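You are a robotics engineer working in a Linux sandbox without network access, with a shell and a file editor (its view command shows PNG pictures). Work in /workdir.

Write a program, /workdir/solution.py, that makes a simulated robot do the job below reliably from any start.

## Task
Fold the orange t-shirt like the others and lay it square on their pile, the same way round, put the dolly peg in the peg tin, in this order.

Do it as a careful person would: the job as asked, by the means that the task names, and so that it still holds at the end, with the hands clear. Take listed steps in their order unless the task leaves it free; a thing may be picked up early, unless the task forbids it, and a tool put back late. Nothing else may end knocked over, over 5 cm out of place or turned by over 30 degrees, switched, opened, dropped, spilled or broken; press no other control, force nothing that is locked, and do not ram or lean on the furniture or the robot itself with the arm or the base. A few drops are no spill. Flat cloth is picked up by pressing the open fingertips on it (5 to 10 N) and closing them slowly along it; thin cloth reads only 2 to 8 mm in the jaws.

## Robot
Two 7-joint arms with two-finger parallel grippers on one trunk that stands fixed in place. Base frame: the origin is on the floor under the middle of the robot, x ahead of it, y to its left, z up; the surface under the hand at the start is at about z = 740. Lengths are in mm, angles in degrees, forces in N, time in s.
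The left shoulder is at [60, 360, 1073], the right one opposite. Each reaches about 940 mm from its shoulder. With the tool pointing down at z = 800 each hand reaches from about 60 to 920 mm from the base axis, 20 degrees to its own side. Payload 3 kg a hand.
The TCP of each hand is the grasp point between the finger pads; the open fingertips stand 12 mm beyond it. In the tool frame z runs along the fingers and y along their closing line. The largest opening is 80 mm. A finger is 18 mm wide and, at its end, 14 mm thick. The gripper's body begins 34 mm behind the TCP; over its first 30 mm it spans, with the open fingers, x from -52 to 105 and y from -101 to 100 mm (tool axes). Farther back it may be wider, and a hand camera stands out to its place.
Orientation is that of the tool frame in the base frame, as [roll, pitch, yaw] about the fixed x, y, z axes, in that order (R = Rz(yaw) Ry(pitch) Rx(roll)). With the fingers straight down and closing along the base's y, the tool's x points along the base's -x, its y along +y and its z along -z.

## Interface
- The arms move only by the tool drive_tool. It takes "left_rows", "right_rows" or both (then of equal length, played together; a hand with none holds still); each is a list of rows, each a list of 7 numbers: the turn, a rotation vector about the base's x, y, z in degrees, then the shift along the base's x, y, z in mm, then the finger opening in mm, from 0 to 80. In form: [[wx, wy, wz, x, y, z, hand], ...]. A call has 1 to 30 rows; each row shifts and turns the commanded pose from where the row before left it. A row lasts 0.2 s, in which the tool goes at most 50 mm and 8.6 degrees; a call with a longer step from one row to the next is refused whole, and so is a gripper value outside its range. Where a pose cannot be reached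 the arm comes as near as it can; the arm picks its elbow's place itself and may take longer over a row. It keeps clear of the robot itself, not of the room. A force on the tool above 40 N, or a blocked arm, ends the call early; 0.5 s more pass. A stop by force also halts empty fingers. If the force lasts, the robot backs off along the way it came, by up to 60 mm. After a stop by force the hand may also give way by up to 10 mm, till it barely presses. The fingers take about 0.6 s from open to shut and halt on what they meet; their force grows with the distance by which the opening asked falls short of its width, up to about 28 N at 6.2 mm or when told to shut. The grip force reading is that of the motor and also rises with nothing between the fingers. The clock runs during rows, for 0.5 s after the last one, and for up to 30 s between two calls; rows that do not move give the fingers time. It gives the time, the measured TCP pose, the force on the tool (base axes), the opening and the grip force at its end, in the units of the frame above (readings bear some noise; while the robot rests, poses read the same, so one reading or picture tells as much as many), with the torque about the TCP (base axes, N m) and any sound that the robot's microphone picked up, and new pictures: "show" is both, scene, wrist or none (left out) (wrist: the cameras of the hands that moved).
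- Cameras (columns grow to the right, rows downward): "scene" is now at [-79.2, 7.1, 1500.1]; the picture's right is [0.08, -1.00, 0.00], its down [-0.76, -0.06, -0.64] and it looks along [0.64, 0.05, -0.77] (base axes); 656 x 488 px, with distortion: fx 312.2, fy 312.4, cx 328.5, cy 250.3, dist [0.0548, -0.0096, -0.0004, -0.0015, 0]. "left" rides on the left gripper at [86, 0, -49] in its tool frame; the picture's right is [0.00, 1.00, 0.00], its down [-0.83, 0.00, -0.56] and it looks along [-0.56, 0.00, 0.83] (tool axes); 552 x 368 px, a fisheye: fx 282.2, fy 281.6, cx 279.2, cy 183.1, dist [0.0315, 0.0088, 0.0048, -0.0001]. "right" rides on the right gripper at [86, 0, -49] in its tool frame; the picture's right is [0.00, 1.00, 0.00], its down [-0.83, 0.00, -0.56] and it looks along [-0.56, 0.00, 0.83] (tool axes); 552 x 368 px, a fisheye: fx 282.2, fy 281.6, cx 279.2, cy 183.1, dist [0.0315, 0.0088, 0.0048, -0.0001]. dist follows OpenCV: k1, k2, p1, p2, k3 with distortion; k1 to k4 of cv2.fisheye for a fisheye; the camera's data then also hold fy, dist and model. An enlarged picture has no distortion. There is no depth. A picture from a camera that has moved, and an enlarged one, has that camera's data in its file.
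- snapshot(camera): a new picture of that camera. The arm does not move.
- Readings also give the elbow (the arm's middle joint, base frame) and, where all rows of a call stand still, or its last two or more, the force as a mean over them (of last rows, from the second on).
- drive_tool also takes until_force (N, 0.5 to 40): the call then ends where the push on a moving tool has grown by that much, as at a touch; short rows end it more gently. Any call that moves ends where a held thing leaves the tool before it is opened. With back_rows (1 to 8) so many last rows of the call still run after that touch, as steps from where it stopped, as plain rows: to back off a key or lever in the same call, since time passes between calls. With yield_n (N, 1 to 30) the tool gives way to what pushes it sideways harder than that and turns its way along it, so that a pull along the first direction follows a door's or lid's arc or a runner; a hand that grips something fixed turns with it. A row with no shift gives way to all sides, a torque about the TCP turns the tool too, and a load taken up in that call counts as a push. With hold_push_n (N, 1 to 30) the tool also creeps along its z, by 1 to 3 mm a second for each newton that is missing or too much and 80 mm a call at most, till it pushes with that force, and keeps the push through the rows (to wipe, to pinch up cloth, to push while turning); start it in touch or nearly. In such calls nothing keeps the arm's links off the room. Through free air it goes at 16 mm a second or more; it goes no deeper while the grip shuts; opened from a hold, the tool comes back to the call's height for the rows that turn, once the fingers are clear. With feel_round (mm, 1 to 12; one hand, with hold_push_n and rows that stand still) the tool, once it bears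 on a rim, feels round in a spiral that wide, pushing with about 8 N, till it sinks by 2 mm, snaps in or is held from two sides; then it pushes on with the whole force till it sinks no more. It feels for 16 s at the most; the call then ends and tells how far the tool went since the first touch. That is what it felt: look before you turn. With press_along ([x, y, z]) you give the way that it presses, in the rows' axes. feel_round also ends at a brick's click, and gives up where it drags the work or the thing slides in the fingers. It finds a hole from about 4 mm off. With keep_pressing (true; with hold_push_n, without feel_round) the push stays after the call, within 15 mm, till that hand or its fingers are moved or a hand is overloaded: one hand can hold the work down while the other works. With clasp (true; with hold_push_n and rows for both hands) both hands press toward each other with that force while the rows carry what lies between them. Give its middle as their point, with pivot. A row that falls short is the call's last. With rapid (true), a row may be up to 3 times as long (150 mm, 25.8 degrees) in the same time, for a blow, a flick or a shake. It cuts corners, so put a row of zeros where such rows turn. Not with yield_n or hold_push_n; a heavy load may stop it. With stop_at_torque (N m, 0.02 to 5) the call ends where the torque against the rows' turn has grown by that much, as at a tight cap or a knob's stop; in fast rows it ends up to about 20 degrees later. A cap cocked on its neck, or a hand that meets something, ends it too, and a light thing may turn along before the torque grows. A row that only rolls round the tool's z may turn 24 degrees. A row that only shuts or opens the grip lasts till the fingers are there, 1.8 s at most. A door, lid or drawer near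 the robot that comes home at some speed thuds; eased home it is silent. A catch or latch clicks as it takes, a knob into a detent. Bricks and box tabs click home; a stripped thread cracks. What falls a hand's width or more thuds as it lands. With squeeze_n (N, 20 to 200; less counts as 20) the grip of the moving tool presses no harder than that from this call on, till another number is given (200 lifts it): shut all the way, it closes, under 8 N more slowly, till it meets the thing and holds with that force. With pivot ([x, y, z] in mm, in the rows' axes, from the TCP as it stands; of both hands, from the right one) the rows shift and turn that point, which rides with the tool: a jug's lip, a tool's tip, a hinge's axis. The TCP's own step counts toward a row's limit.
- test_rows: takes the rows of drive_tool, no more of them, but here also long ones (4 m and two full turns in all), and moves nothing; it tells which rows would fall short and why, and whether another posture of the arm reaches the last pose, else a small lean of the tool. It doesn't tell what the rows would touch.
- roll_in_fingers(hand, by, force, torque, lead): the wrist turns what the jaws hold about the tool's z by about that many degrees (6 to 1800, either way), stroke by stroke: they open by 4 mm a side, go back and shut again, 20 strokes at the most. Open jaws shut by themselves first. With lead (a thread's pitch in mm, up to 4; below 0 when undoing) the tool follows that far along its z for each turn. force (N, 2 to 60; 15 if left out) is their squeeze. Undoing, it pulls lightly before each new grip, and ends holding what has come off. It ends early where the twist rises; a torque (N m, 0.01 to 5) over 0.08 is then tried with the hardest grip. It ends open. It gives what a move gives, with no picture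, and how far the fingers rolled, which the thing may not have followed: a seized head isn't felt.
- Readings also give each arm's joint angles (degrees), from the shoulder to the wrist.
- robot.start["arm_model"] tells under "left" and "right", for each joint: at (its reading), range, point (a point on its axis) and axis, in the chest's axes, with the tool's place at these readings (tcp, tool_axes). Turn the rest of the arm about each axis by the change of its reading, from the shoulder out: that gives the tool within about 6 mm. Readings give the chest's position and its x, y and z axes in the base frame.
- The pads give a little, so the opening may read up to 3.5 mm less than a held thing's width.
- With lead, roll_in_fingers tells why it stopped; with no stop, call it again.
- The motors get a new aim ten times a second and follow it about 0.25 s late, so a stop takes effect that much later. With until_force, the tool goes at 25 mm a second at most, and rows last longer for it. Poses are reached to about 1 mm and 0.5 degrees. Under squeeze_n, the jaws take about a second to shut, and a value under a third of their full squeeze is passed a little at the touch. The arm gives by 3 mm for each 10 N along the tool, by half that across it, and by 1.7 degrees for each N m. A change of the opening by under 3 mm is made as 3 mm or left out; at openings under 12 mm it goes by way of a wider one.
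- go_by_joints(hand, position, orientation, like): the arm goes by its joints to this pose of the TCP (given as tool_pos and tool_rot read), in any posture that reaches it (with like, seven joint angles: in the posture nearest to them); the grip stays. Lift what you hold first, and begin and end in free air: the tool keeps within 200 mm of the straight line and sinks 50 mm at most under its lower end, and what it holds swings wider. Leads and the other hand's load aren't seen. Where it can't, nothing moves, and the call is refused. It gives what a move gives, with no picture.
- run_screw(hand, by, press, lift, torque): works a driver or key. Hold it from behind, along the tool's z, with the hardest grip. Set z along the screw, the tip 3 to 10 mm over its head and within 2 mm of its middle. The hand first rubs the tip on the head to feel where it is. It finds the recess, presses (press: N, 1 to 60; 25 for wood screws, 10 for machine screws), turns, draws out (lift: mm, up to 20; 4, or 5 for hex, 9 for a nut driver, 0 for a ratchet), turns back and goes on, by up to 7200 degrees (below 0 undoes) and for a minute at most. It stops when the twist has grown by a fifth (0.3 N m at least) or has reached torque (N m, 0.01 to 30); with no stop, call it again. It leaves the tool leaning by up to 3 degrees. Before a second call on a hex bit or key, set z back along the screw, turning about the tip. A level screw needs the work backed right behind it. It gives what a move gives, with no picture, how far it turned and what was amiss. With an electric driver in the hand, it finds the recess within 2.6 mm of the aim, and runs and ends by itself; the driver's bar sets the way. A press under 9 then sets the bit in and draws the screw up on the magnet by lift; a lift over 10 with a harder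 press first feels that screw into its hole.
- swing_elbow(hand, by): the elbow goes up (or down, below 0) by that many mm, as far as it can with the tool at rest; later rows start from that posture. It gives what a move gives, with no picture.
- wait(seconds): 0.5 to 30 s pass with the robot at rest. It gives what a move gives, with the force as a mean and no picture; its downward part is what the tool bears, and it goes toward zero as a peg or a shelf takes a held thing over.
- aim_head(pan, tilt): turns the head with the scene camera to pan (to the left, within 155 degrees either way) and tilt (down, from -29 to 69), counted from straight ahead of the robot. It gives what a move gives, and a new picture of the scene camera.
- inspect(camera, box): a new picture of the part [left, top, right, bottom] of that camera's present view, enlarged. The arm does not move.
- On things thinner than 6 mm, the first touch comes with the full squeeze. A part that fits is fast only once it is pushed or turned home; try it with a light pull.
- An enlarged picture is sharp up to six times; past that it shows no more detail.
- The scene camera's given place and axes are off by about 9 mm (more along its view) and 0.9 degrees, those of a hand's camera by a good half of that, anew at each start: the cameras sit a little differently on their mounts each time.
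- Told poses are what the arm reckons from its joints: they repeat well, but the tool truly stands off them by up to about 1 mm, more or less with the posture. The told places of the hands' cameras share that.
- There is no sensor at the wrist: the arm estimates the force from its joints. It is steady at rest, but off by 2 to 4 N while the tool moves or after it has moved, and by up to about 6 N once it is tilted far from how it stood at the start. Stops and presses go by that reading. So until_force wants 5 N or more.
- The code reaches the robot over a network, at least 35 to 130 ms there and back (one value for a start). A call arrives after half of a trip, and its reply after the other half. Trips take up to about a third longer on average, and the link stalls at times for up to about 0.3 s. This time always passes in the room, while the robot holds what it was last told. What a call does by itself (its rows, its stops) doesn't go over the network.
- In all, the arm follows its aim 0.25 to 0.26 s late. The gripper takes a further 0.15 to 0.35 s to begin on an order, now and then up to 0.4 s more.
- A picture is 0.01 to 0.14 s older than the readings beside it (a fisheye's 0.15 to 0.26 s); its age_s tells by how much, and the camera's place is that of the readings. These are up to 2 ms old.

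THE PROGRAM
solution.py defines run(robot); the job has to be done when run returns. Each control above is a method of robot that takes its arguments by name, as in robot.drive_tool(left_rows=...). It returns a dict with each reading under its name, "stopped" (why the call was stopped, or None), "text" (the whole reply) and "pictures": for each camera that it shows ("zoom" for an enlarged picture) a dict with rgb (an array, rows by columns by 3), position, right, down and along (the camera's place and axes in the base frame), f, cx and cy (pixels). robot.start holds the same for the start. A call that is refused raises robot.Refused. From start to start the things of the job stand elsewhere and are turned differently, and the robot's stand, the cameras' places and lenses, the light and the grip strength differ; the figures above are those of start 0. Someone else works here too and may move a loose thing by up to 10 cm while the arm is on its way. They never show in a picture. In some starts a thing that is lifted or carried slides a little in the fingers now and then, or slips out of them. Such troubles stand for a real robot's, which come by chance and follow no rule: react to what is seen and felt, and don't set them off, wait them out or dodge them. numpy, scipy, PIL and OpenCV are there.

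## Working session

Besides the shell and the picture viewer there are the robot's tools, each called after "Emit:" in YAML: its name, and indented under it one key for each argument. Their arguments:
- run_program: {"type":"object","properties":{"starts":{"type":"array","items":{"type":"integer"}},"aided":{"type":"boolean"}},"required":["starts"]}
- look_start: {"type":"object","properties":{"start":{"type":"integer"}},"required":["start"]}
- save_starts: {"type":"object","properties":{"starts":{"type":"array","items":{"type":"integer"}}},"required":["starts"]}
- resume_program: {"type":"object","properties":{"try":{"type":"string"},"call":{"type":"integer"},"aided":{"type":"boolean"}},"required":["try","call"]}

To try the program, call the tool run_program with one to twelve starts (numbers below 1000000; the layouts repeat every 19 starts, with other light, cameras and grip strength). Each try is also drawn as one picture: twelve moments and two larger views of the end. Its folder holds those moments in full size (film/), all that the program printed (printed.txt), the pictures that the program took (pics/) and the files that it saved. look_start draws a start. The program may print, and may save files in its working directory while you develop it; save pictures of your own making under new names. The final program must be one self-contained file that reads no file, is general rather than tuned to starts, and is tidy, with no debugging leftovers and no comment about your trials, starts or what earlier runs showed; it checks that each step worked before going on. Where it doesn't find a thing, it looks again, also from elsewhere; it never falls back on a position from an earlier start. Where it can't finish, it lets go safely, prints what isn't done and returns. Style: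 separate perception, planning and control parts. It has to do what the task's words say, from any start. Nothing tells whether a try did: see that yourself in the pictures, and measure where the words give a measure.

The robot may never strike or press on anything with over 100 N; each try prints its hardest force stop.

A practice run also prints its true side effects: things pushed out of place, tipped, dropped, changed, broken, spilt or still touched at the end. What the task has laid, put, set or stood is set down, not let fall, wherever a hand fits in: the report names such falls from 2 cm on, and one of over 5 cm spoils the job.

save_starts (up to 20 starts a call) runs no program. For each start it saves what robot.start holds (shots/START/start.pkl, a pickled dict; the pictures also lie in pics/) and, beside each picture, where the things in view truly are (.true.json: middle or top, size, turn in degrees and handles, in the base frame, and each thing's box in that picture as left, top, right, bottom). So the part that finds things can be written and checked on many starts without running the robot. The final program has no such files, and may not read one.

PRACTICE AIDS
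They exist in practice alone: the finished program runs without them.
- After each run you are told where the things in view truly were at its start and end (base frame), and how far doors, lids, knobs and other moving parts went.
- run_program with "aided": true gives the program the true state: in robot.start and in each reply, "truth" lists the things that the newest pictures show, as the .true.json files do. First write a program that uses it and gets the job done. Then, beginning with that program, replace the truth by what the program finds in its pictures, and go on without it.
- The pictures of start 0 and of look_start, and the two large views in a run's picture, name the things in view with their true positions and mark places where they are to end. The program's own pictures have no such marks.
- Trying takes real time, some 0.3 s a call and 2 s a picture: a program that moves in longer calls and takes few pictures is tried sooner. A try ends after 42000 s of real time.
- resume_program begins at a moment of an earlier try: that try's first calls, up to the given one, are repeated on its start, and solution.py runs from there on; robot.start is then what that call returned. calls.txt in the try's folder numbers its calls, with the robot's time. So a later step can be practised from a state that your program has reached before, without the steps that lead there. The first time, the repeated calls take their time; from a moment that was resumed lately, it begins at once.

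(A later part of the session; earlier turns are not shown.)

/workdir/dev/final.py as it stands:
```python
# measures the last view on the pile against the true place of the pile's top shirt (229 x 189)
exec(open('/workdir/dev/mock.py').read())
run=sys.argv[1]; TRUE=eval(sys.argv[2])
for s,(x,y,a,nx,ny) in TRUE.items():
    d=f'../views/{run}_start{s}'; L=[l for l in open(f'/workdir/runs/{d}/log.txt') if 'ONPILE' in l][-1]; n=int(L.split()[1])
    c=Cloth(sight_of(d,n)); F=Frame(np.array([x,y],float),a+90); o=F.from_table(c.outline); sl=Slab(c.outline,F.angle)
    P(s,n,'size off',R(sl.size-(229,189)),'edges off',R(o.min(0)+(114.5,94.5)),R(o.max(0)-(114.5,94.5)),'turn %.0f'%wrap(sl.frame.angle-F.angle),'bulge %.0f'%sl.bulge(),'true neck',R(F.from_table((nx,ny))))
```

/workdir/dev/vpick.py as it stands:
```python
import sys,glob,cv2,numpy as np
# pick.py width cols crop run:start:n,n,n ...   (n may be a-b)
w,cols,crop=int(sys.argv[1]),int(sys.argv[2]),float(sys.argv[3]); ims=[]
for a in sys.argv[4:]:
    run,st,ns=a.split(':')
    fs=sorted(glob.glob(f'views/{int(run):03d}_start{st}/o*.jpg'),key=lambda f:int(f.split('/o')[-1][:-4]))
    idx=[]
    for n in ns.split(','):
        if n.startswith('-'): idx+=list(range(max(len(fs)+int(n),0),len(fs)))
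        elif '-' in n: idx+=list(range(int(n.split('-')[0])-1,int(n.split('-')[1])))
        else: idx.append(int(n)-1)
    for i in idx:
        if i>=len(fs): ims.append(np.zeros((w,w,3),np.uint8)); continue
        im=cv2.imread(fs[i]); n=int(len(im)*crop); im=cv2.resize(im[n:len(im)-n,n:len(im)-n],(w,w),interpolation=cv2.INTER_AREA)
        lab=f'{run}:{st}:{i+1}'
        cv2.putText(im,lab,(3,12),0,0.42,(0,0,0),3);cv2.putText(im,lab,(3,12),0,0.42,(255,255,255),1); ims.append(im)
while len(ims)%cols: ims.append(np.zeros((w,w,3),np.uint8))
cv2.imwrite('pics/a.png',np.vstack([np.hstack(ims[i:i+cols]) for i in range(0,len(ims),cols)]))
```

View /workdir/runs/063_start348/film.png

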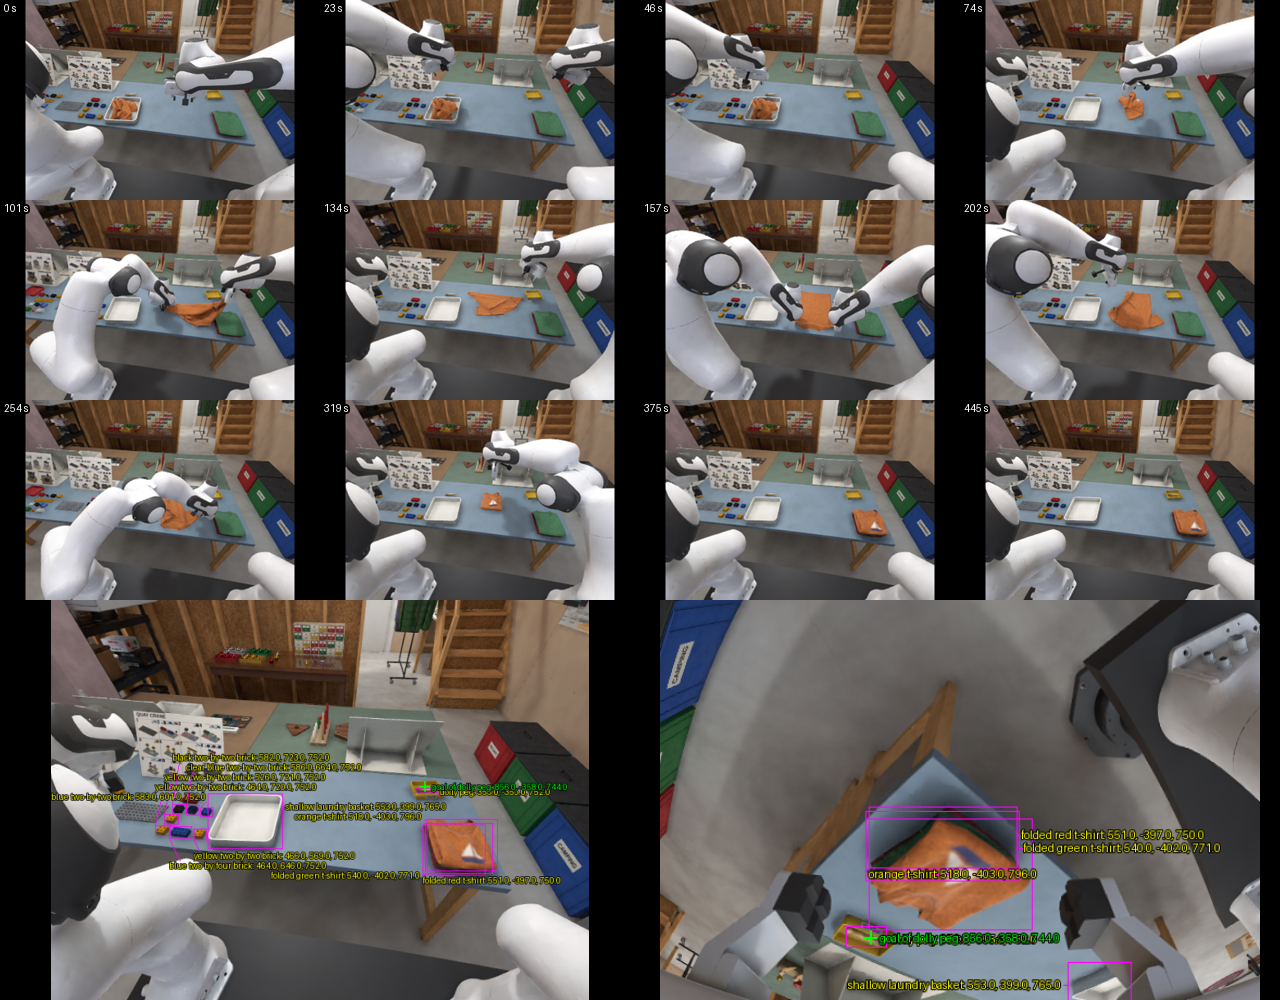

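View /workdir/runs/063_start350/film.png

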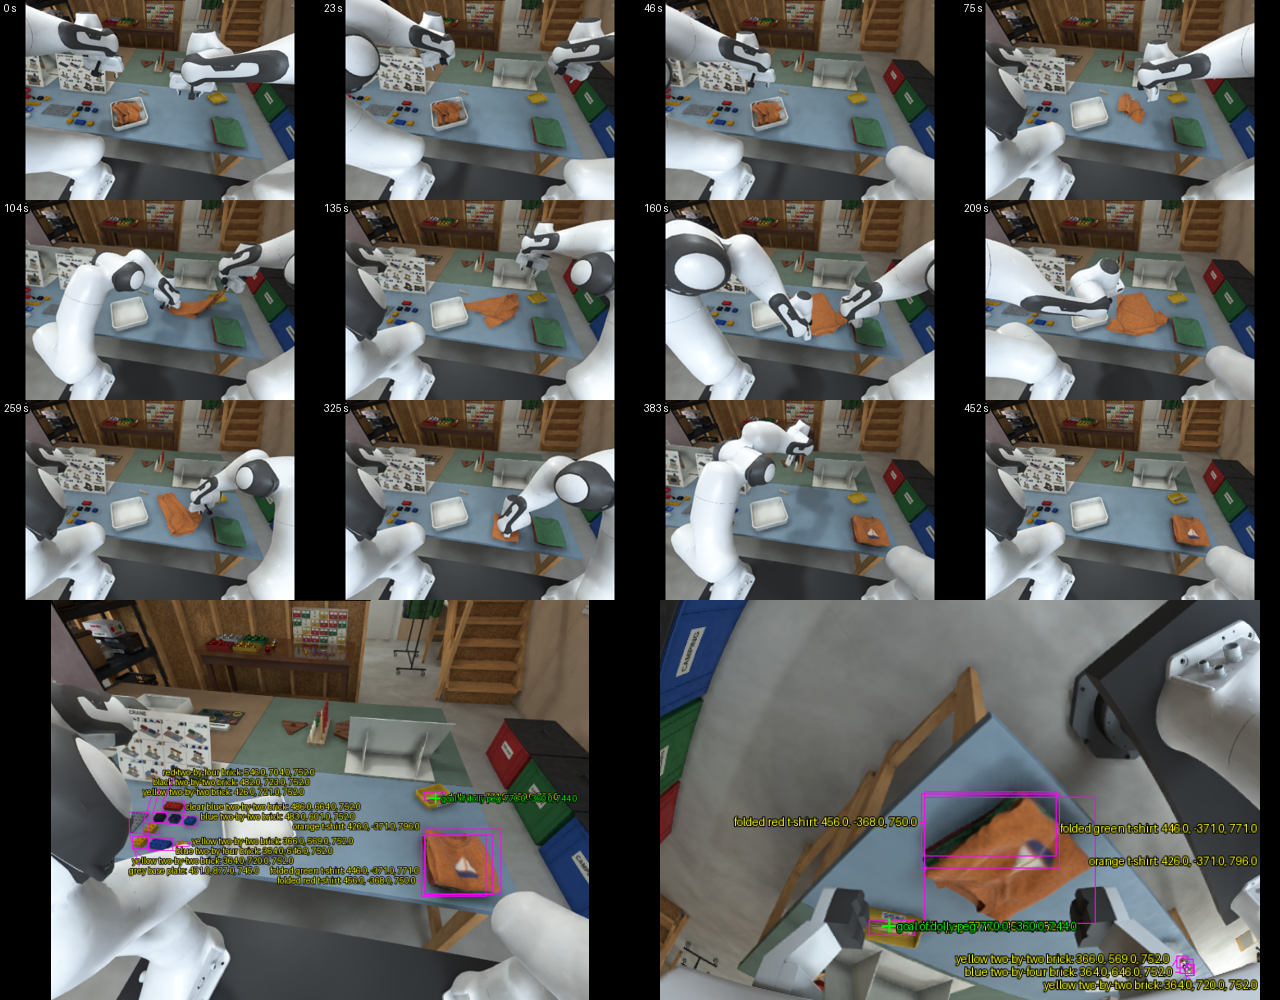

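```bash
cd /workdir && cmp solution.py dev/solution_063.py && (python dev/tidy.py 063 0 & python dev/tidy.py 063 1; wait); grep -h "FOLD\|ONPILE\|PILE" views/063_*/log.txt; python dev/final.py 063 "{348:(540,-402,-88,625,-411),350:(446,-371,-90,541,-368)}"; python dev/vpick.py 480 2 0.16 $(for s in 348 350; do echo 63:$s:$(grep ONPILE views/063_start$s/log.txt | tail -1 | cut -d' ' -f2); done)
```

```text
LOOK 1 call 19 t 37.1 H 440 PILE [537, -404] 2.7 [215, 178]
LOOK 11 call 139 t 310.5 H 440 FOLD [215, 182] full 0.899 bulge 6 neckline [47, -6] creased 0.001 off [203, 414] -3.6 edge 423
LOOK 13 call 150 t 331.7 H 440 FOLD [217, 181] full 0.902 bulge 5 neckline [49, -4] creased 0.002 off [2, 283] 0.7 edge 286
LOOK 14 call 162 t 353.4 H 440 ONPILE [213, 186] full 0.863 bulge 9 neckline [49, -8] creased 0.000 off [-1, 7] 0.8 edge 13
LOOK 15 call 170 t 367.6 H 440 ONPILE [211, 185] full 0.918 bulge 3 neckline [45, -16] creased 0.000 off [-9, 5] -3.2 edge 16
LOOK 1 call 19 t 37.4 H 440 PILE [444, -369] 1.3 [216, 177]
LOOK 11 call 137 t 308.8 H 440 FOLD [229, 188] full 0.865 bulge 8 neckline [55, 2] creased 0.038 off [205, 417] 28.9 edge 479
LOOK 13 call 148 t 329.8 H 440 FOLD [227, 184] full 0.893 bulge 4 neckline [68, -2] creased 0.028 off [4, 278] -0.5 edge 282
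LOOK 14 call 160 t 357.1 H 440 ONPILE [214, 194] full 0.896 bulge 6 neckline [54, 2] creased 0.000 off [2, -1] 3.7 edge 15
LOOK 15 call 168 t 371.3 H 440 ONPILE [215, 191] full 0.916 bulge 3 neckline [53, -2] creased 0.000 off [-4, 0] -0.6 edge 8
348 15 size off [-18, -4] edges off [-2, 5] [-21, 4] turn -3 bulge 3 true neck [85, -12]
350 15 size off [-14, 2] edges off [1, 0] [-12, 2] turn 1 bulge 3 true neck [95, 3]
```

View /workdir/pics/a.png

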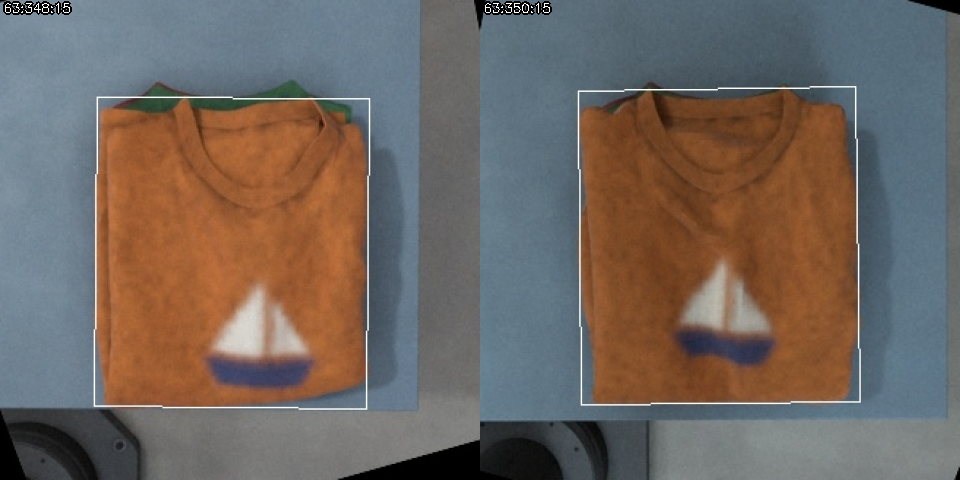

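Emit:
run_program:
  starts: [335,336,337,338,339,340,341,342,343,344]

```text
start 335: the program ran to its end; ended at 1447 s after 656 calls; force stops 0; side effects: none; picture: runs/064_start335/film.png
truly, at the start (base frame, mm): orange t-shirt middle [469.0, 449.0, 770.0], its own corners (two of the hem, then the upper outer ends) [[437.0, 456.0, 746.0], [434.0, 430.0, 746.0], [508.0, 367.0, 745.0], [359.0, 492.0, 745.0]], the middle of its top edge [470.0, 497.0, 745.0], 25% lying open; dolly peg middle [714.0, 369.0, 748.0], turned -75.0 degrees; peg tin top [672.0, -351.0, 744.0], turned -73.0 degrees; shallow laundry basket middle [460.0, 433.0, 765.0], turned -72.0 degrees; yellow two-by-two brick middle [316.0, 619.0, 752.0], turned 94.0 degrees; blue two-by-two brick middle [433.0, 651.0, 752.0], turned 87.0 degrees; clear blue two-by-two brick middle [436.0, 714.0, 752.0], turned -94.0 degrees; blue two-by-four brick middle [314.0, 696.0, 752.0], turned -91.0 degrees; leaflet middle [936.0, -125.0, 873.0], turned 90.0 degrees; red two-by-four brick middle [496.0, 754.0, 752.0], turned 91.0 degrees; black two-by-two brick middle [432.0, 773.0, 752.0], turned 94.0 degrees; yellow two-by-two brick middle [376.0, 771.0, 752.0], turned -92.0 degrees; yellow two-by-two brick middle [314.0, 770.0, 752.0], turned 86.0 degrees
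truly, at the end (base frame, mm): orange t-shirt middle [380.0, -367.0, 796.0], its own corners (two of the hem, then the upper outer ends) [[462.0, -363.0, 790.0], [464.0, -381.0, 794.0], [373.0, -337.0, 794.0], [405.0, -396.0, 794.0]], the middle of its top edge [499.0, -366.0, 783.0], 25% lying open; dolly peg middle [672.0, -351.0, 752.0], turned -70.0 degrees; peg tin top [672.0, -351.0, 744.0], turned -73.0 degrees; yellow two-by-two brick middle [316.0, 619.0, 752.0], turned 94.0 degrees; blue two-by-four brick middle [314.0, 696.0, 752.0], turned -91.0 degrees; blue two-by-two brick middle [433.0, 651.0, 752.0], turned 87.0 degrees; yellow two-by-two brick middle [314.0, 770.0, 752.0], turned 86.0 degrees; clear blue two-by-two brick middle [436.0, 714.0, 752.0], turned -94.0 degrees; yellow two-by-two brick middle [376.0, 771.0, 752.0], turned -92.0 degrees; black two-by-two brick middle [432.0, 773.0, 752.0], turned 94.0 degrees; shallow laundry basket middle [460.0, 433.0, 765.0], turned -72.0 degrees; folded green t-shirt middle [405.0, -365.0, 771.0], turned -89.0 degrees; red two-by-four brick middle [496.0, 754.0, 752.0], turned 91.0 degrees; folded red t-shirt middle [415.0, -361.0, 750.0], turned -91.0 degrees
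Setback: the shirt does not lie square on the pile
Setback: what was held has slipped out of the fingers
Setback: the shirt is not folded neatly: its size is wrong

start 336: the program ran to its end; ended at 1434 s after 635 calls; force stops 0; side effects: none; picture: runs/064_start336/film.png
truly, at the start (base frame, mm): orange t-shirt middle [420.0, 314.0, 770.0], its own corners (two of the hem, then the upper outer ends) [[390.0, 328.0, 746.0], [382.0, 303.0, 746.0], [440.0, 226.0, 745.0], [322.0, 381.0, 745.0]], the middle of its top edge [432.0, 361.0, 745.0], 25% lying open; dolly peg middle [608.0, 197.0, 748.0], turned 19.0 degrees; peg tin top [681.0, -466.0, 744.0], turned -74.0 degrees; shallow laundry basket middle [408.0, 301.0, 765.0], turned -85.0 degrees; blue two-by-two brick middle [433.0, 551.0, 752.0], turned 87.0 degrees; yellow two-by-two brick middle [316.0, 520.0, 752.0], turned 94.0 degrees; clear blue two-by-two brick middle [436.0, 614.0, 752.0], turned -94.0 degrees; red two-by-four brick middle [495.0, 654.0, 752.0], turned 91.0 degrees; blue two-by-four brick middle [314.0, 596.0, 752.0], turned -91.0 degrees; black two-by-two brick middle [432.0, 673.0, 752.0], turned 94.0 degrees; yellow two-by-two brick middle [376.0, 671.0, 752.0], turned -92.0 degrees
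truly, at the end (base frame, mm): orange t-shirt middle [385.0, -449.0, 797.0], its own corners (two of the hem, then the upper outer ends) [[475.0, -411.0, 791.0], [475.0, -454.0, 792.0], [356.0, -419.0, 790.0], [353.0, -435.0, 795.0]], the middle of its top edge [503.0, -452.0, 783.0], 25% lying open; dolly peg middle [683.0, -465.0, 752.0], turned 107.0 degrees; peg tin top [681.0, -466.0, 744.0], turned -74.0 degrees; blue two-by-four brick middle [314.0, 596.0, 752.0], turned -91.0 degrees; yellow two-by-two brick middle [314.0, 670.0, 752.0], turned 86.0 degrees; yellow two-by-two brick middle [316.0, 520.0, 752.0], turned 94.0 degrees; yellow two-by-two brick middle [376.0, 671.0, 752.0], turned -92.0 degrees; clear blue two-by-two brick middle [436.0, 614.0, 752.0], turned -94.0 degrees; folded green t-shirt middle [400.0, -450.0, 771.0], turned -89.0 degrees; blue two-by-two brick middle [433.0, 551.0, 752.0], turned 87.0 degrees; black two-by-two brick middle [432.0, 673.0, 752.0], turned 94.0 degrees; folded red t-shirt middle [410.0, -447.0, 750.0], turned -92.0 degrees; red two-by-four brick middle [495.0, 654.0, 752.0], turned 91.0 degrees; grey base plate middle [401.0, 827.0, 745.0], turned 90.0 degrees; shallow laundry basket middle [408.0, 301.0, 765.0], turned -85.0 degrees
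Setback: the shirt does not lie square on the pile
Setback: the shirt is not folded neatly: its size is wrong
Setback: the orange shirt is not in sight

start 337: the program ran to its end; ended at 422 s after 208 calls; force stops 0; side effects: none; picture: runs/064_start337/film.png
truly, at the start (base frame, mm): orange t-shirt middle [513.0, 417.0, 770.0], its own corners (two of the hem, then the upper outer ends) [[483.0, 431.0, 746.0], [474.0, 407.0, 746.0], [530.0, 328.0, 745.0], [417.0, 486.0, 745.0]], the middle of its top edge [526.0, 463.0, 745.0], 25% lying open; dolly peg middle [734.0, 360.0, 748.0], turned -137.0 degrees; peg tin top [705.0, -449.0, 744.0], turned -105.0 degrees; shallow laundry basket middle [501.0, 403.0, 765.0], turned -86.0 degrees; yellow two-by-two brick middle [366.0, 569.0, 752.0], turned 94.0 degrees; blue two-by-two brick middle [483.0, 601.0, 752.0], turned 87.0 degrees; folded green t-shirt middle [443.0, -421.0, 771.0], turned -87.0 degrees
truly, at the end (base frame, mm): orange t-shirt middle [421.0, -423.0, 795.0], its own corners (two of the hem, then the upper outer ends) [[510.0, -431.0, 792.0], [509.0, -445.0, 790.0], [421.0, -377.0, 795.0], [377.0, -452.0, 789.0]], the middle of its top edge [542.0, -404.0, 783.0], 26% lying open; dolly peg middle [703.0, -449.0, 752.0], turned -106.0 degrees; peg tin top [705.0, -449.0, 744.0], turned -105.0 degrees; yellow two-by-two brick middle [366.0, 569.0, 752.0], turned 94.0 degrees; blue two-by-four brick middle [364.0, 646.0, 752.0], turned -91.0 degrees; yellow two-by-two brick middle [364.0, 720.0, 752.0], turned 86.0 degrees; yellow two-by-two brick middle [426.0, 721.0, 752.0], turned -92.0 degrees; blue two-by-two brick middle [483.0, 601.0, 752.0], turned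 87.0 degrees; clear blue two-by-two brick middle [486.0, 664.0, 752.0], turned -94.0 degrees; folded green t-shirt middle [443.0, -421.0, 771.0], turned -87.0 degrees; black two-by-two brick middle [482.0, 723.0, 752.0], turned 94.0 degrees; folded red t-shirt middle [454.0, -416.0, 750.0], turned -90.0 degrees; red two-by-four brick middle [546.0, 704.0, 752.0], turned 91.0 degrees; shallow laundry basket middle [501.0, 403.0, 765.0], turned -86.0 degrees; grey base plate middle [451.0, 877.0, 745.0], turned 90.0 degrees

start 338: the program ran to its end; ended at 427 s after 209 calls; force stops 0; side effects: none; picture: runs/064_start338/film.png
truly, at the start (base frame, mm): orange t-shirt middle [542.0, 176.0, 770.0], its own corners (two of the hem, then the upper outer ends) [[513.0, 193.0, 746.0], [503.0, 169.0, 746.0], [554.0, 87.0, 745.0], [450.0, 251.0, 745.0]], the middle of its top edge [558.0, 222.0, 745.0], 25% lying open; dolly peg middle [736.0, 169.0, 748.0], turned 68.0 degrees; peg tin top [693.0, -548.0, 744.0], turned -60.0 degrees; shallow laundry basket middle [529.0, 164.0, 765.0], turned -89.0 degrees; blue two-by-two brick middle [483.0, 401.0, 752.0], turned 87.0 degrees; yellow two-by-two brick middle [366.0, 370.0, 752.0], turned 94.0 degrees; clear blue two-by-two brick middle [486.0, 464.0, 752.0], turned -94.0 degrees; blue two-by-four brick middle [364.0, 446.0, 752.0], turned -91.0 degrees; red two-by-four brick middle [545.0, 504.0, 752.0], turned 91.0 degrees
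truly, at the end (base frame, mm): orange t-shirt middle [422.0, -628.0, 794.0], its own corners (two of the hem, then the upper outer ends) [[509.0, -606.0, 791.0], [514.0, -643.0, 792.0], [392.0, -634.0, 786.0], [442.0, -672.0, 796.0]], the middle of its top edge [540.0, -612.0, 783.0], 26% lying open; dolly peg middle [693.0, -546.0, 752.0], turned -60.0 degrees; peg tin top [693.0, -548.0, 744.0], turned -60.0 degrees; folded green t-shirt middle [439.0, -624.0, 771.0], turned -89.0 degrees; yellow two-by-two brick middle [364.0, 521.0, 752.0], turned 86.0 degrees; yellow two-by-two brick middle [426.0, 521.0, 752.0], turned -92.0 degrees; folded red t-shirt middle [449.0, -620.0, 750.0], turned -91.0 degrees; blue two-by-four brick middle [364.0, 446.0, 752.0], turned -91.0 degrees; grey base plate middle [451.0, 677.0, 745.0], turned 90.0 degrees; black two-by-two brick middle [482.0, 523.0, 752.0], turned 94.0 degrees; clear blue two-by-two brick middle [486.0, 464.0, 752.0], turned -94.0 degrees; yellow two-by-two brick middle [366.0, 370.0, 752.0], turned 94.0 degrees; red two-by-four brick middle [545.0, 504.0, 752.0], turned 91.0 degrees; blue two-by-two brick middle [483.0, 401.0, 752.0], turned 87.0 degrees

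start 339: the program ran to its end; ended at 1788 s after 823 calls; force stops 0; side effects: none; picture: runs/064_start339/film.png
truly, at the start (base frame, mm): orange t-shirt middle [451.0, 109.0, 770.0], its own corners (two of the hem, then the upper outer ends) [[434.0, 137.0, 746.0], [413.0, 121.0, 746.0], [419.0, 25.0, 745.0], [406.0, 219.0, 745.0]], the middle of its top edge [487.0, 142.0, 745.0], 25% lying open; dolly peg middle [722.0, 54.0, 748.0], turned -114.0 degrees; peg tin top [653.0, -534.0, 744.0], turned -114.0 degrees; shallow laundry basket middle [434.0, 104.0, 765.0], turned -118.0 degrees; blue two-by-two brick middle [433.0, 351.0, 752.0], turned 87.0 degrees; peg tin middle [653.0, -534.0, 755.0], turned -114.0 degrees; yellow two-by-two brick middle [316.0, 320.0, 752.0], turned 94.0 degrees; clear blue two-by-two brick middle [436.0, 414.0, 752.0], turned -94.0 degrees; red two-by-four brick middle [495.0, 454.0, 752.0], turned 91.0 degrees
truly, at the end (base frame, mm): orange t-shirt middle [370.0, -661.0, 796.0], its own corners (two of the hem, then the upper outer ends) [[434.0, -679.0, 792.0], [451.0, -683.0, 793.0], [396.0, -734.0, 798.0], [367.0, -605.0, 803.0]], the middle of its top edge [478.0, -635.0, 783.0], 27% lying open; dolly peg middle [653.0, -536.0, 752.0], turned -115.0 degrees; peg tin top [653.0, -534.0, 744.0], turned -114.0 degrees; folded green t-shirt middle [389.0, -677.0, 771.0], turned -86.0 degrees; folded red t-shirt middle [398.0, -659.0, 750.0], turned -92.0 degrees; grey base plate middle [401.0, 627.0, 745.0], turned 90.0 degrees; yellow two-by-two brick middle [314.0, 470.0, 752.0], turned 86.0 degrees; yellow two-by-two brick middle [376.0, 471.0, 752.0], turned -92.0 degrees; black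 two-by-two brick middle [432.0, 473.0, 752.0], turned 94.0 degrees; blue two-by-four brick middle [314.0, 396.0, 752.0], turned -91.0 degrees; clear blue two-by-two brick middle [436.0, 414.0, 752.0], turned -94.0 degrees; red two-by-four brick middle [495.0, 454.0, 752.0], turned 91.0 degrees; yellow two-by-two brick middle [316.0, 320.0, 752.0], turned 94.0 degrees; blue two-by-two brick middle [433.0, 351.0, 752.0], turned 87.0 degrees
Setback: the shirt does not lie square on the pile
Setback: the shirt is not folded neatly: its size is wrong
Setback: the shirt is not folded neatly: its size is wrong, it is not square, something sticks out, its collar is not in the middle, its front is not on top

start 340: the program ran to its end; ended at 439 s after 210 calls; force stops 0; side effects: none; picture: runs/064_start340/film.png
truly, at the start (base frame, mm): orange t-shirt middle [417.0, 445.0, 770.0], its own corners (two of the hem, then the upper outer ends) [[390.0, 463.0, 746.0], [378.0, 440.0, 746.0], [422.0, 355.0, 745.0], [331.0, 526.0, 745.0]], the middle of its top edge [436.0, 489.0, 745.0], 25% lying open; dolly peg middle [681.0, 451.0, 748.0], turned -121.0 degrees; peg tin top [669.0, -223.0, 744.0], turned -60.0 degrees; shallow laundry basket middle [403.0, 433.0, 765.0], turned -94.0 degrees; yellow two-by-two brick middle [316.0, 669.0, 752.0], turned 94.0 degrees; blue two-by-two brick middle [433.0, 701.0, 752.0], turned 87.0 degrees; blue two-by-four brick middle [314.0, 746.0, 752.0], turned -91.0 degrees; clear blue two-by-two brick middle [436.0, 764.0, 752.0], turned -94.0 degrees; folded green t-shirt middle [393.0, -282.0, 771.0], turned -86.0 degrees; peg tin middle [669.0, -223.0, 755.0], turned -60.0 degrees; yellow two-by-two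 brick middle [376.0, 821.0, 752.0], turned -92.0 degrees; yellow two-by-two brick middle [314.0, 820.0, 752.0], turned 86.0 degrees; folded red t-shirt middle [405.0, -275.0, 750.0], turned -89.0 degrees
truly, at the end (base frame, mm): orange t-shirt middle [372.0, -281.0, 795.0], its own corners (two of the hem, then the upper outer ends) [[448.0, -265.0, 791.0], [446.0, -304.0, 791.0], [371.0, -276.0, 786.0], [323.0, -249.0, 790.0]], the middle of its top edge [501.0, -276.0, 783.0], 28% lying open; dolly peg middle [668.0, -225.0, 752.0], turned -60.0 degrees; peg tin top [669.0, -223.0, 744.0], turned -60.0 degrees; yellow two-by-two brick middle [316.0, 669.0, 752.0], turned 94.0 degrees; blue two-by-four brick middle [314.0, 746.0, 752.0], turned -91.0 degrees; blue two-by-two brick middle [433.0, 701.0, 752.0], turned 87.0 degrees; shallow laundry basket middle [403.0, 433.0, 765.0], turned -94.0 degrees; clear blue two-by-two brick middle [436.0, 764.0, 752.0], turned -94.0 degrees; yellow two-by-two brick middle [314.0, 820.0, 752.0], turned 86.0 degrees; yellow two-by-two brick middle [376.0, 821.0, 752.0], turned -92.0 degrees; black two-by-two brick middle [432.0, 823.0, 752.0], turned 94.0 degrees; red two-by-four brick middle [496.0, 804.0, 752.0], turned 91.0 degrees; folded green t-shirt middle [393.0, -282.0, 771.0], turned -86.0 degrees

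start 341: the program ran to its end; ended at 441 s after 207 calls; force stops 0; side effects: none; picture: runs/064_start341/film.png
truly, at the start (base frame, mm): orange t-shirt middle [523.0, 339.0, 770.0], its own corners (two of the hem, then the upper outer ends) [[494.0, 353.0, 746.0], [484.0, 329.0, 746.0], [540.0, 250.0, 745.0], [428.0, 409.0, 745.0]], the middle of its top edge [536.0, 385.0, 745.0], 25% lying open; dolly peg middle [700.0, 282.0, 748.0], turned -138.0 degrees; peg tin top [785.0, -486.0, 744.0], turned -111.0 degrees; shallow laundry basket middle [511.0, 326.0, 765.0], turned -87.0 degrees; yellow two-by-two brick middle [416.0, 520.0, 752.0], turned 94.0 degrees; blue two-by-two brick middle [533.0, 551.0, 752.0], turned 87.0 degrees
truly, at the end (base frame, mm): orange t-shirt middle [481.0, -456.0, 795.0], its own corners (two of the hem, then the upper outer ends) [[579.0, -449.0, 793.0], [568.0, -472.0, 795.0], [469.0, -417.0, 790.0], [469.0, -473.0, 794.0]], the middle of its top edge [596.0, -443.0, 791.0], 25% lying open; dolly peg middle [783.0, -488.0, 752.0], turned -111.0 degrees; peg tin top [785.0, -486.0, 744.0], turned -111.0 degrees; blue two-by-four brick middle [414.0, 596.0, 752.0], turned -91.0 degrees; yellow two-by-two brick middle [414.0, 671.0, 752.0], turned 86.0 degrees; yellow two-by-two brick middle [416.0, 520.0, 752.0], turned 94.0 degrees; yellow two-by-two brick middle [476.0, 671.0, 752.0], turned -92.0 degrees; folded green t-shirt middle [503.0, -450.0, 771.0], turned -90.0 degrees; clear blue two-by-two brick middle [536.0, 614.0, 752.0], turned -94.0 degrees; blue two-by-two brick middle [533.0, 551.0, 752.0], turned 87.0 degrees; black two-by-two brick middle [532.0, 673.0, 752.0], turned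 94.0 degrees; folded red t-shirt middle [513.0, -447.0, 750.0], turned -93.0 degrees; red two-by-four brick middle [595.0, 654.0, 752.0], turned 91.0 degrees; grey base plate middle [501.0, 827.0, 745.0], turned 90.0 degrees

start 342: the program ran to its end; ended at 436 s after 210 calls; force stops 0; side effects: none; picture: runs/064_start342/film.png
truly, at the start (base frame, mm): orange t-shirt middle [475.0, 360.0, 770.0], its own corners (two of the hem, then the upper outer ends) [[449.0, 379.0, 746.0], [436.0, 357.0, 746.0], [477.0, 269.0, 745.0], [394.0, 445.0, 745.0]], the middle of its top edge [497.0, 403.0, 745.0], 25% lying open; dolly peg middle [739.0, 318.0, 748.0], turned -33.0 degrees; peg tin top [719.0, -389.0, 744.0], turned -93.0 degrees; shallow laundry basket middle [461.0, 349.0, 765.0], turned -97.0 degrees; blue two-by-two brick middle [483.0, 601.0, 752.0], turned 87.0 degrees; yellow two-by-two brick middle [366.0, 569.0, 752.0], turned 94.0 degrees; clear blue two-by-two brick middle [486.0, 664.0, 752.0], turned -94.0 degrees; red two-by-four brick middle [546.0, 704.0, 752.0], turned 91.0 degrees; blue two-by-four brick middle [364.0, 646.0, 752.0], turned -91.0 degrees
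truly, at the end (base frame, mm): orange t-shirt middle [421.0, -395.0, 794.0], its own corners (two of the hem, then the upper outer ends) [[500.0, -395.0, 791.0], [500.0, -417.0, 790.0], [465.0, -371.0, 799.0], [400.0, -314.0, 787.0]], the middle of its top edge [539.0, -384.0, 783.0], 26% lying open; dolly peg middle [717.0, -388.0, 752.0], turned -92.0 degrees; peg tin top [719.0, -389.0, 744.0], turned -93.0 degrees; yellow two-by-two brick middle [366.0, 569.0, 752.0], turned 94.0 degrees; blue two-by-four brick middle [364.0, 646.0, 752.0], turned -91.0 degrees; yellow two-by-two brick middle [364.0, 720.0, 752.0], turned 86.0 degrees; yellow two-by-two brick middle [426.0, 721.0, 752.0], turned -92.0 degrees; blue two-by-two brick middle [483.0, 601.0, 752.0], turned 87.0 degrees; clear blue two-by-two brick middle [486.0, 664.0, 752.0], turned -94.0 degrees; black two-by-two brick middle [482.0, 723.0, 752.0], turned 94.0 degrees; folded green t-shirt middle [442.0, -391.0, 771.0], turned -88.0 degrees; folded red t-shirt middle [452.0, -385.0, 750.0], turned -90.0 degrees; red two-by-four brick middle [546.0, 704.0, 752.0], turned 91.0 degrees; shallow laundry basket middle [461.0, 349.0, 765.0], turned -97.0 degrees; grey base plate middle [451.0, 877.0, 745.0], turned 90.0 degrees

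start 343: the program ran to its end; ended at 1216 s after 601 calls; force stops 0; side effects: none; picture: runs/064_start343/film.png
truly, at the start (base frame, mm): orange t-shirt middle [449.0, 224.0, 770.0], its own corners (two of the hem, then the upper outer ends) [[419.0, 236.0, 746.0], [412.0, 211.0, 746.0], [474.0, 137.0, 745.0], [348.0, 285.0, 745.0]], the middle of its top edge [458.0, 272.0, 745.0], 24% lying open; dolly peg middle [697.0, 243.0, 748.0], turned 25.0 degrees; peg tin top [655.0, -455.0, 744.0], turned -111.0 degrees; blue two-by-two brick middle [433.0, 451.0, 752.0], turned 87.0 degrees; shallow laundry basket middle [438.0, 210.0, 765.0], turned -81.0 degrees; clear blue two-by-two brick middle [436.0, 514.0, 752.0], turned -94.0 degrees; yellow two-by-two brick middle [316.0, 420.0, 752.0], turned 94.0 degrees; red two-by-four brick middle [495.0, 554.0, 752.0], turned 91.0 degrees; blue two-by-four brick middle [314.0, 496.0, 752.0], turned -91.0 degrees; black two-by-two brick middle [432.0, 573.0, 752.0], turned 94.0 degrees; yellow two-by-two brick middle [376.0, 571.0, 752.0], turned -92.0 degrees; yellow two-by-two brick middle [314.0, 570.0, 752.0], turned 86.0 degrees; peg tin middle [655.0, -455.0, 755.0], turned -111.0 degrees
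truly, at the end (base frame, mm): orange t-shirt middle [387.0, -505.0, 795.0], its own corners (two of the hem, then the upper outer ends) [[474.0, -513.0, 794.0], [459.0, -551.0, 790.0], [395.0, -539.0, 787.0], [353.0, -473.0, 790.0]], the middle of its top edge [506.0, -499.0, 783.0], 28% lying open; dolly peg middle [656.0, -453.0, 752.0], turned 69.0 degrees; peg tin top [655.0, -455.0, 744.0], turned -111.0 degrees; yellow two-by-two brick middle [314.0, 570.0, 752.0], turned 86.0 degrees; yellow two-by-two brick middle [376.0, 571.0, 752.0], turned -92.0 degrees; folded green t-shirt middle [399.0, -508.0, 771.0], turned -92.0 degrees; blue two-by-four brick middle [314.0, 496.0, 752.0], turned -91.0 degrees; black two-by-two brick middle [432.0, 573.0, 752.0], turned 94.0 degrees; folded red t-shirt middle [410.0, -506.0, 750.0], turned -95.0 degrees; clear blue two-by-two brick middle [436.0, 514.0, 752.0], turned -94.0 degrees; grey base plate middle [401.0, 727.0, 745.0], turned 90.0 degrees; yellow two-by-two brick middle [316.0, 420.0, 752.0], turned 94.0 degrees; blue two-by-two brick middle [433.0, 451.0, 752.0], turned 87.0 degrees; red two-by-four brick middle [495.0, 554.0, 752.0], turned 91.0 degrees
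Setback: the shirt is not folded neatly: its size is wrong
Setback: the shirt is not folded neatly: its size is wrong, it is not square, something sticks out, its front is not on top
Setback: the fingers have missed the peg

start 344: the program ran to its end; ended at 1339 s after 607 calls; force stops 1, the hardest at 40 N; side effects: none; picture: runs/064_start344/film.png
truly, at the start (base frame, mm): orange t-shirt middle [596.0, 415.0, 770.0], its own corners (two of the hem, then the upper outer ends) [[568.0, 432.0, 746.0], [556.0, 409.0, 746.0], [604.0, 325.0, 745.0], [508.0, 494.0, 745.0]], the middle of its top edge [614.0, 460.0, 745.0], 25% lying open; dolly peg middle [740.0, 235.0, 748.0], turned -168.0 degrees; peg tin top [815.0, -405.0, 744.0], turned -77.0 degrees; shallow laundry basket middle [582.0, 403.0, 765.0], turned -93.0 degrees; yellow two-by-two brick middle [466.0, 570.0, 752.0], turned 94.0 degrees; blue two-by-two brick middle [583.0, 601.0, 752.0], turned 87.0 degrees; blue two-by-four brick middle [464.0, 646.0, 752.0], turned -91.0 degrees; clear blue two-by-two brick middle [586.0, 664.0, 752.0], turned -94.0 degrees; yellow two-by-two brick middle [526.0, 721.0, 752.0], turned -92.0 degrees; yellow two-by-two brick middle [464.0, 721.0, 752.0], turned 86.0 degrees; black two-by-two brick middle [582.0, 723.0, 752.0], turned 94.0 degrees; folded green t-shirt middle [545.0, -406.0, 771.0], turned -93.0 degrees; red two-by-four brick middle [645.0, 704.0, 752.0], turned 91.0 degrees; folded red t-shirt middle [555.0, -405.0, 750.0], turned -95.0 degrees
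truly, at the end (base frame, mm): orange t-shirt middle [526.0, -408.0, 795.0], its own corners (two of the hem, then the upper outer ends) [[614.0, -389.0, 792.0], [607.0, -437.0, 794.0], [519.0, -371.0, 787.0], [539.0, -393.0, 790.0]], the middle of its top edge [639.0, -418.0, 784.0], 27% lying open; dolly peg middle [814.0, -403.0, 752.0], turned -75.0 degrees; peg tin top [815.0, -405.0, 744.0], turned -77.0 degrees; yellow two-by-two brick middle [466.0, 570.0, 752.0], turned 94.0 degrees; blue two-by-four brick middle [464.0, 646.0, 752.0], turned -91.0 degrees; yellow two-by-two brick middle [464.0, 721.0, 752.0], turned 86.0 degrees; yellow two-by-two brick middle [526.0, 721.0, 752.0], turned -92.0 degrees; blue two-by-two brick middle [583.0, 601.0, 752.0], turned 87.0 degrees; clear blue two-by-two brick middle [586.0, 664.0, 752.0], turned -94.0 degrees; folded green t-shirt middle [544.0, -406.0, 771.0], turned -93.0 degrees; black two-by-two brick middle [582.0, 723.0, 752.0], turned 94.0 degrees; folded red t-shirt middle [555.0, -405.0, 750.0], turned -95.0 degrees
Setback: the shirt is not folded neatly: its collar is not in the middle
Setback: the orange shirt is not in sight
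Setback: stopped in row 8 (left hand): the force on the tool passed its limit at 40 N (the readings are from after the stop); the commanded pose is now the measured one
Setback: the shirt is not folded neatly: its collar is not in the middle
Setback: the orange shirt is not in sight
```

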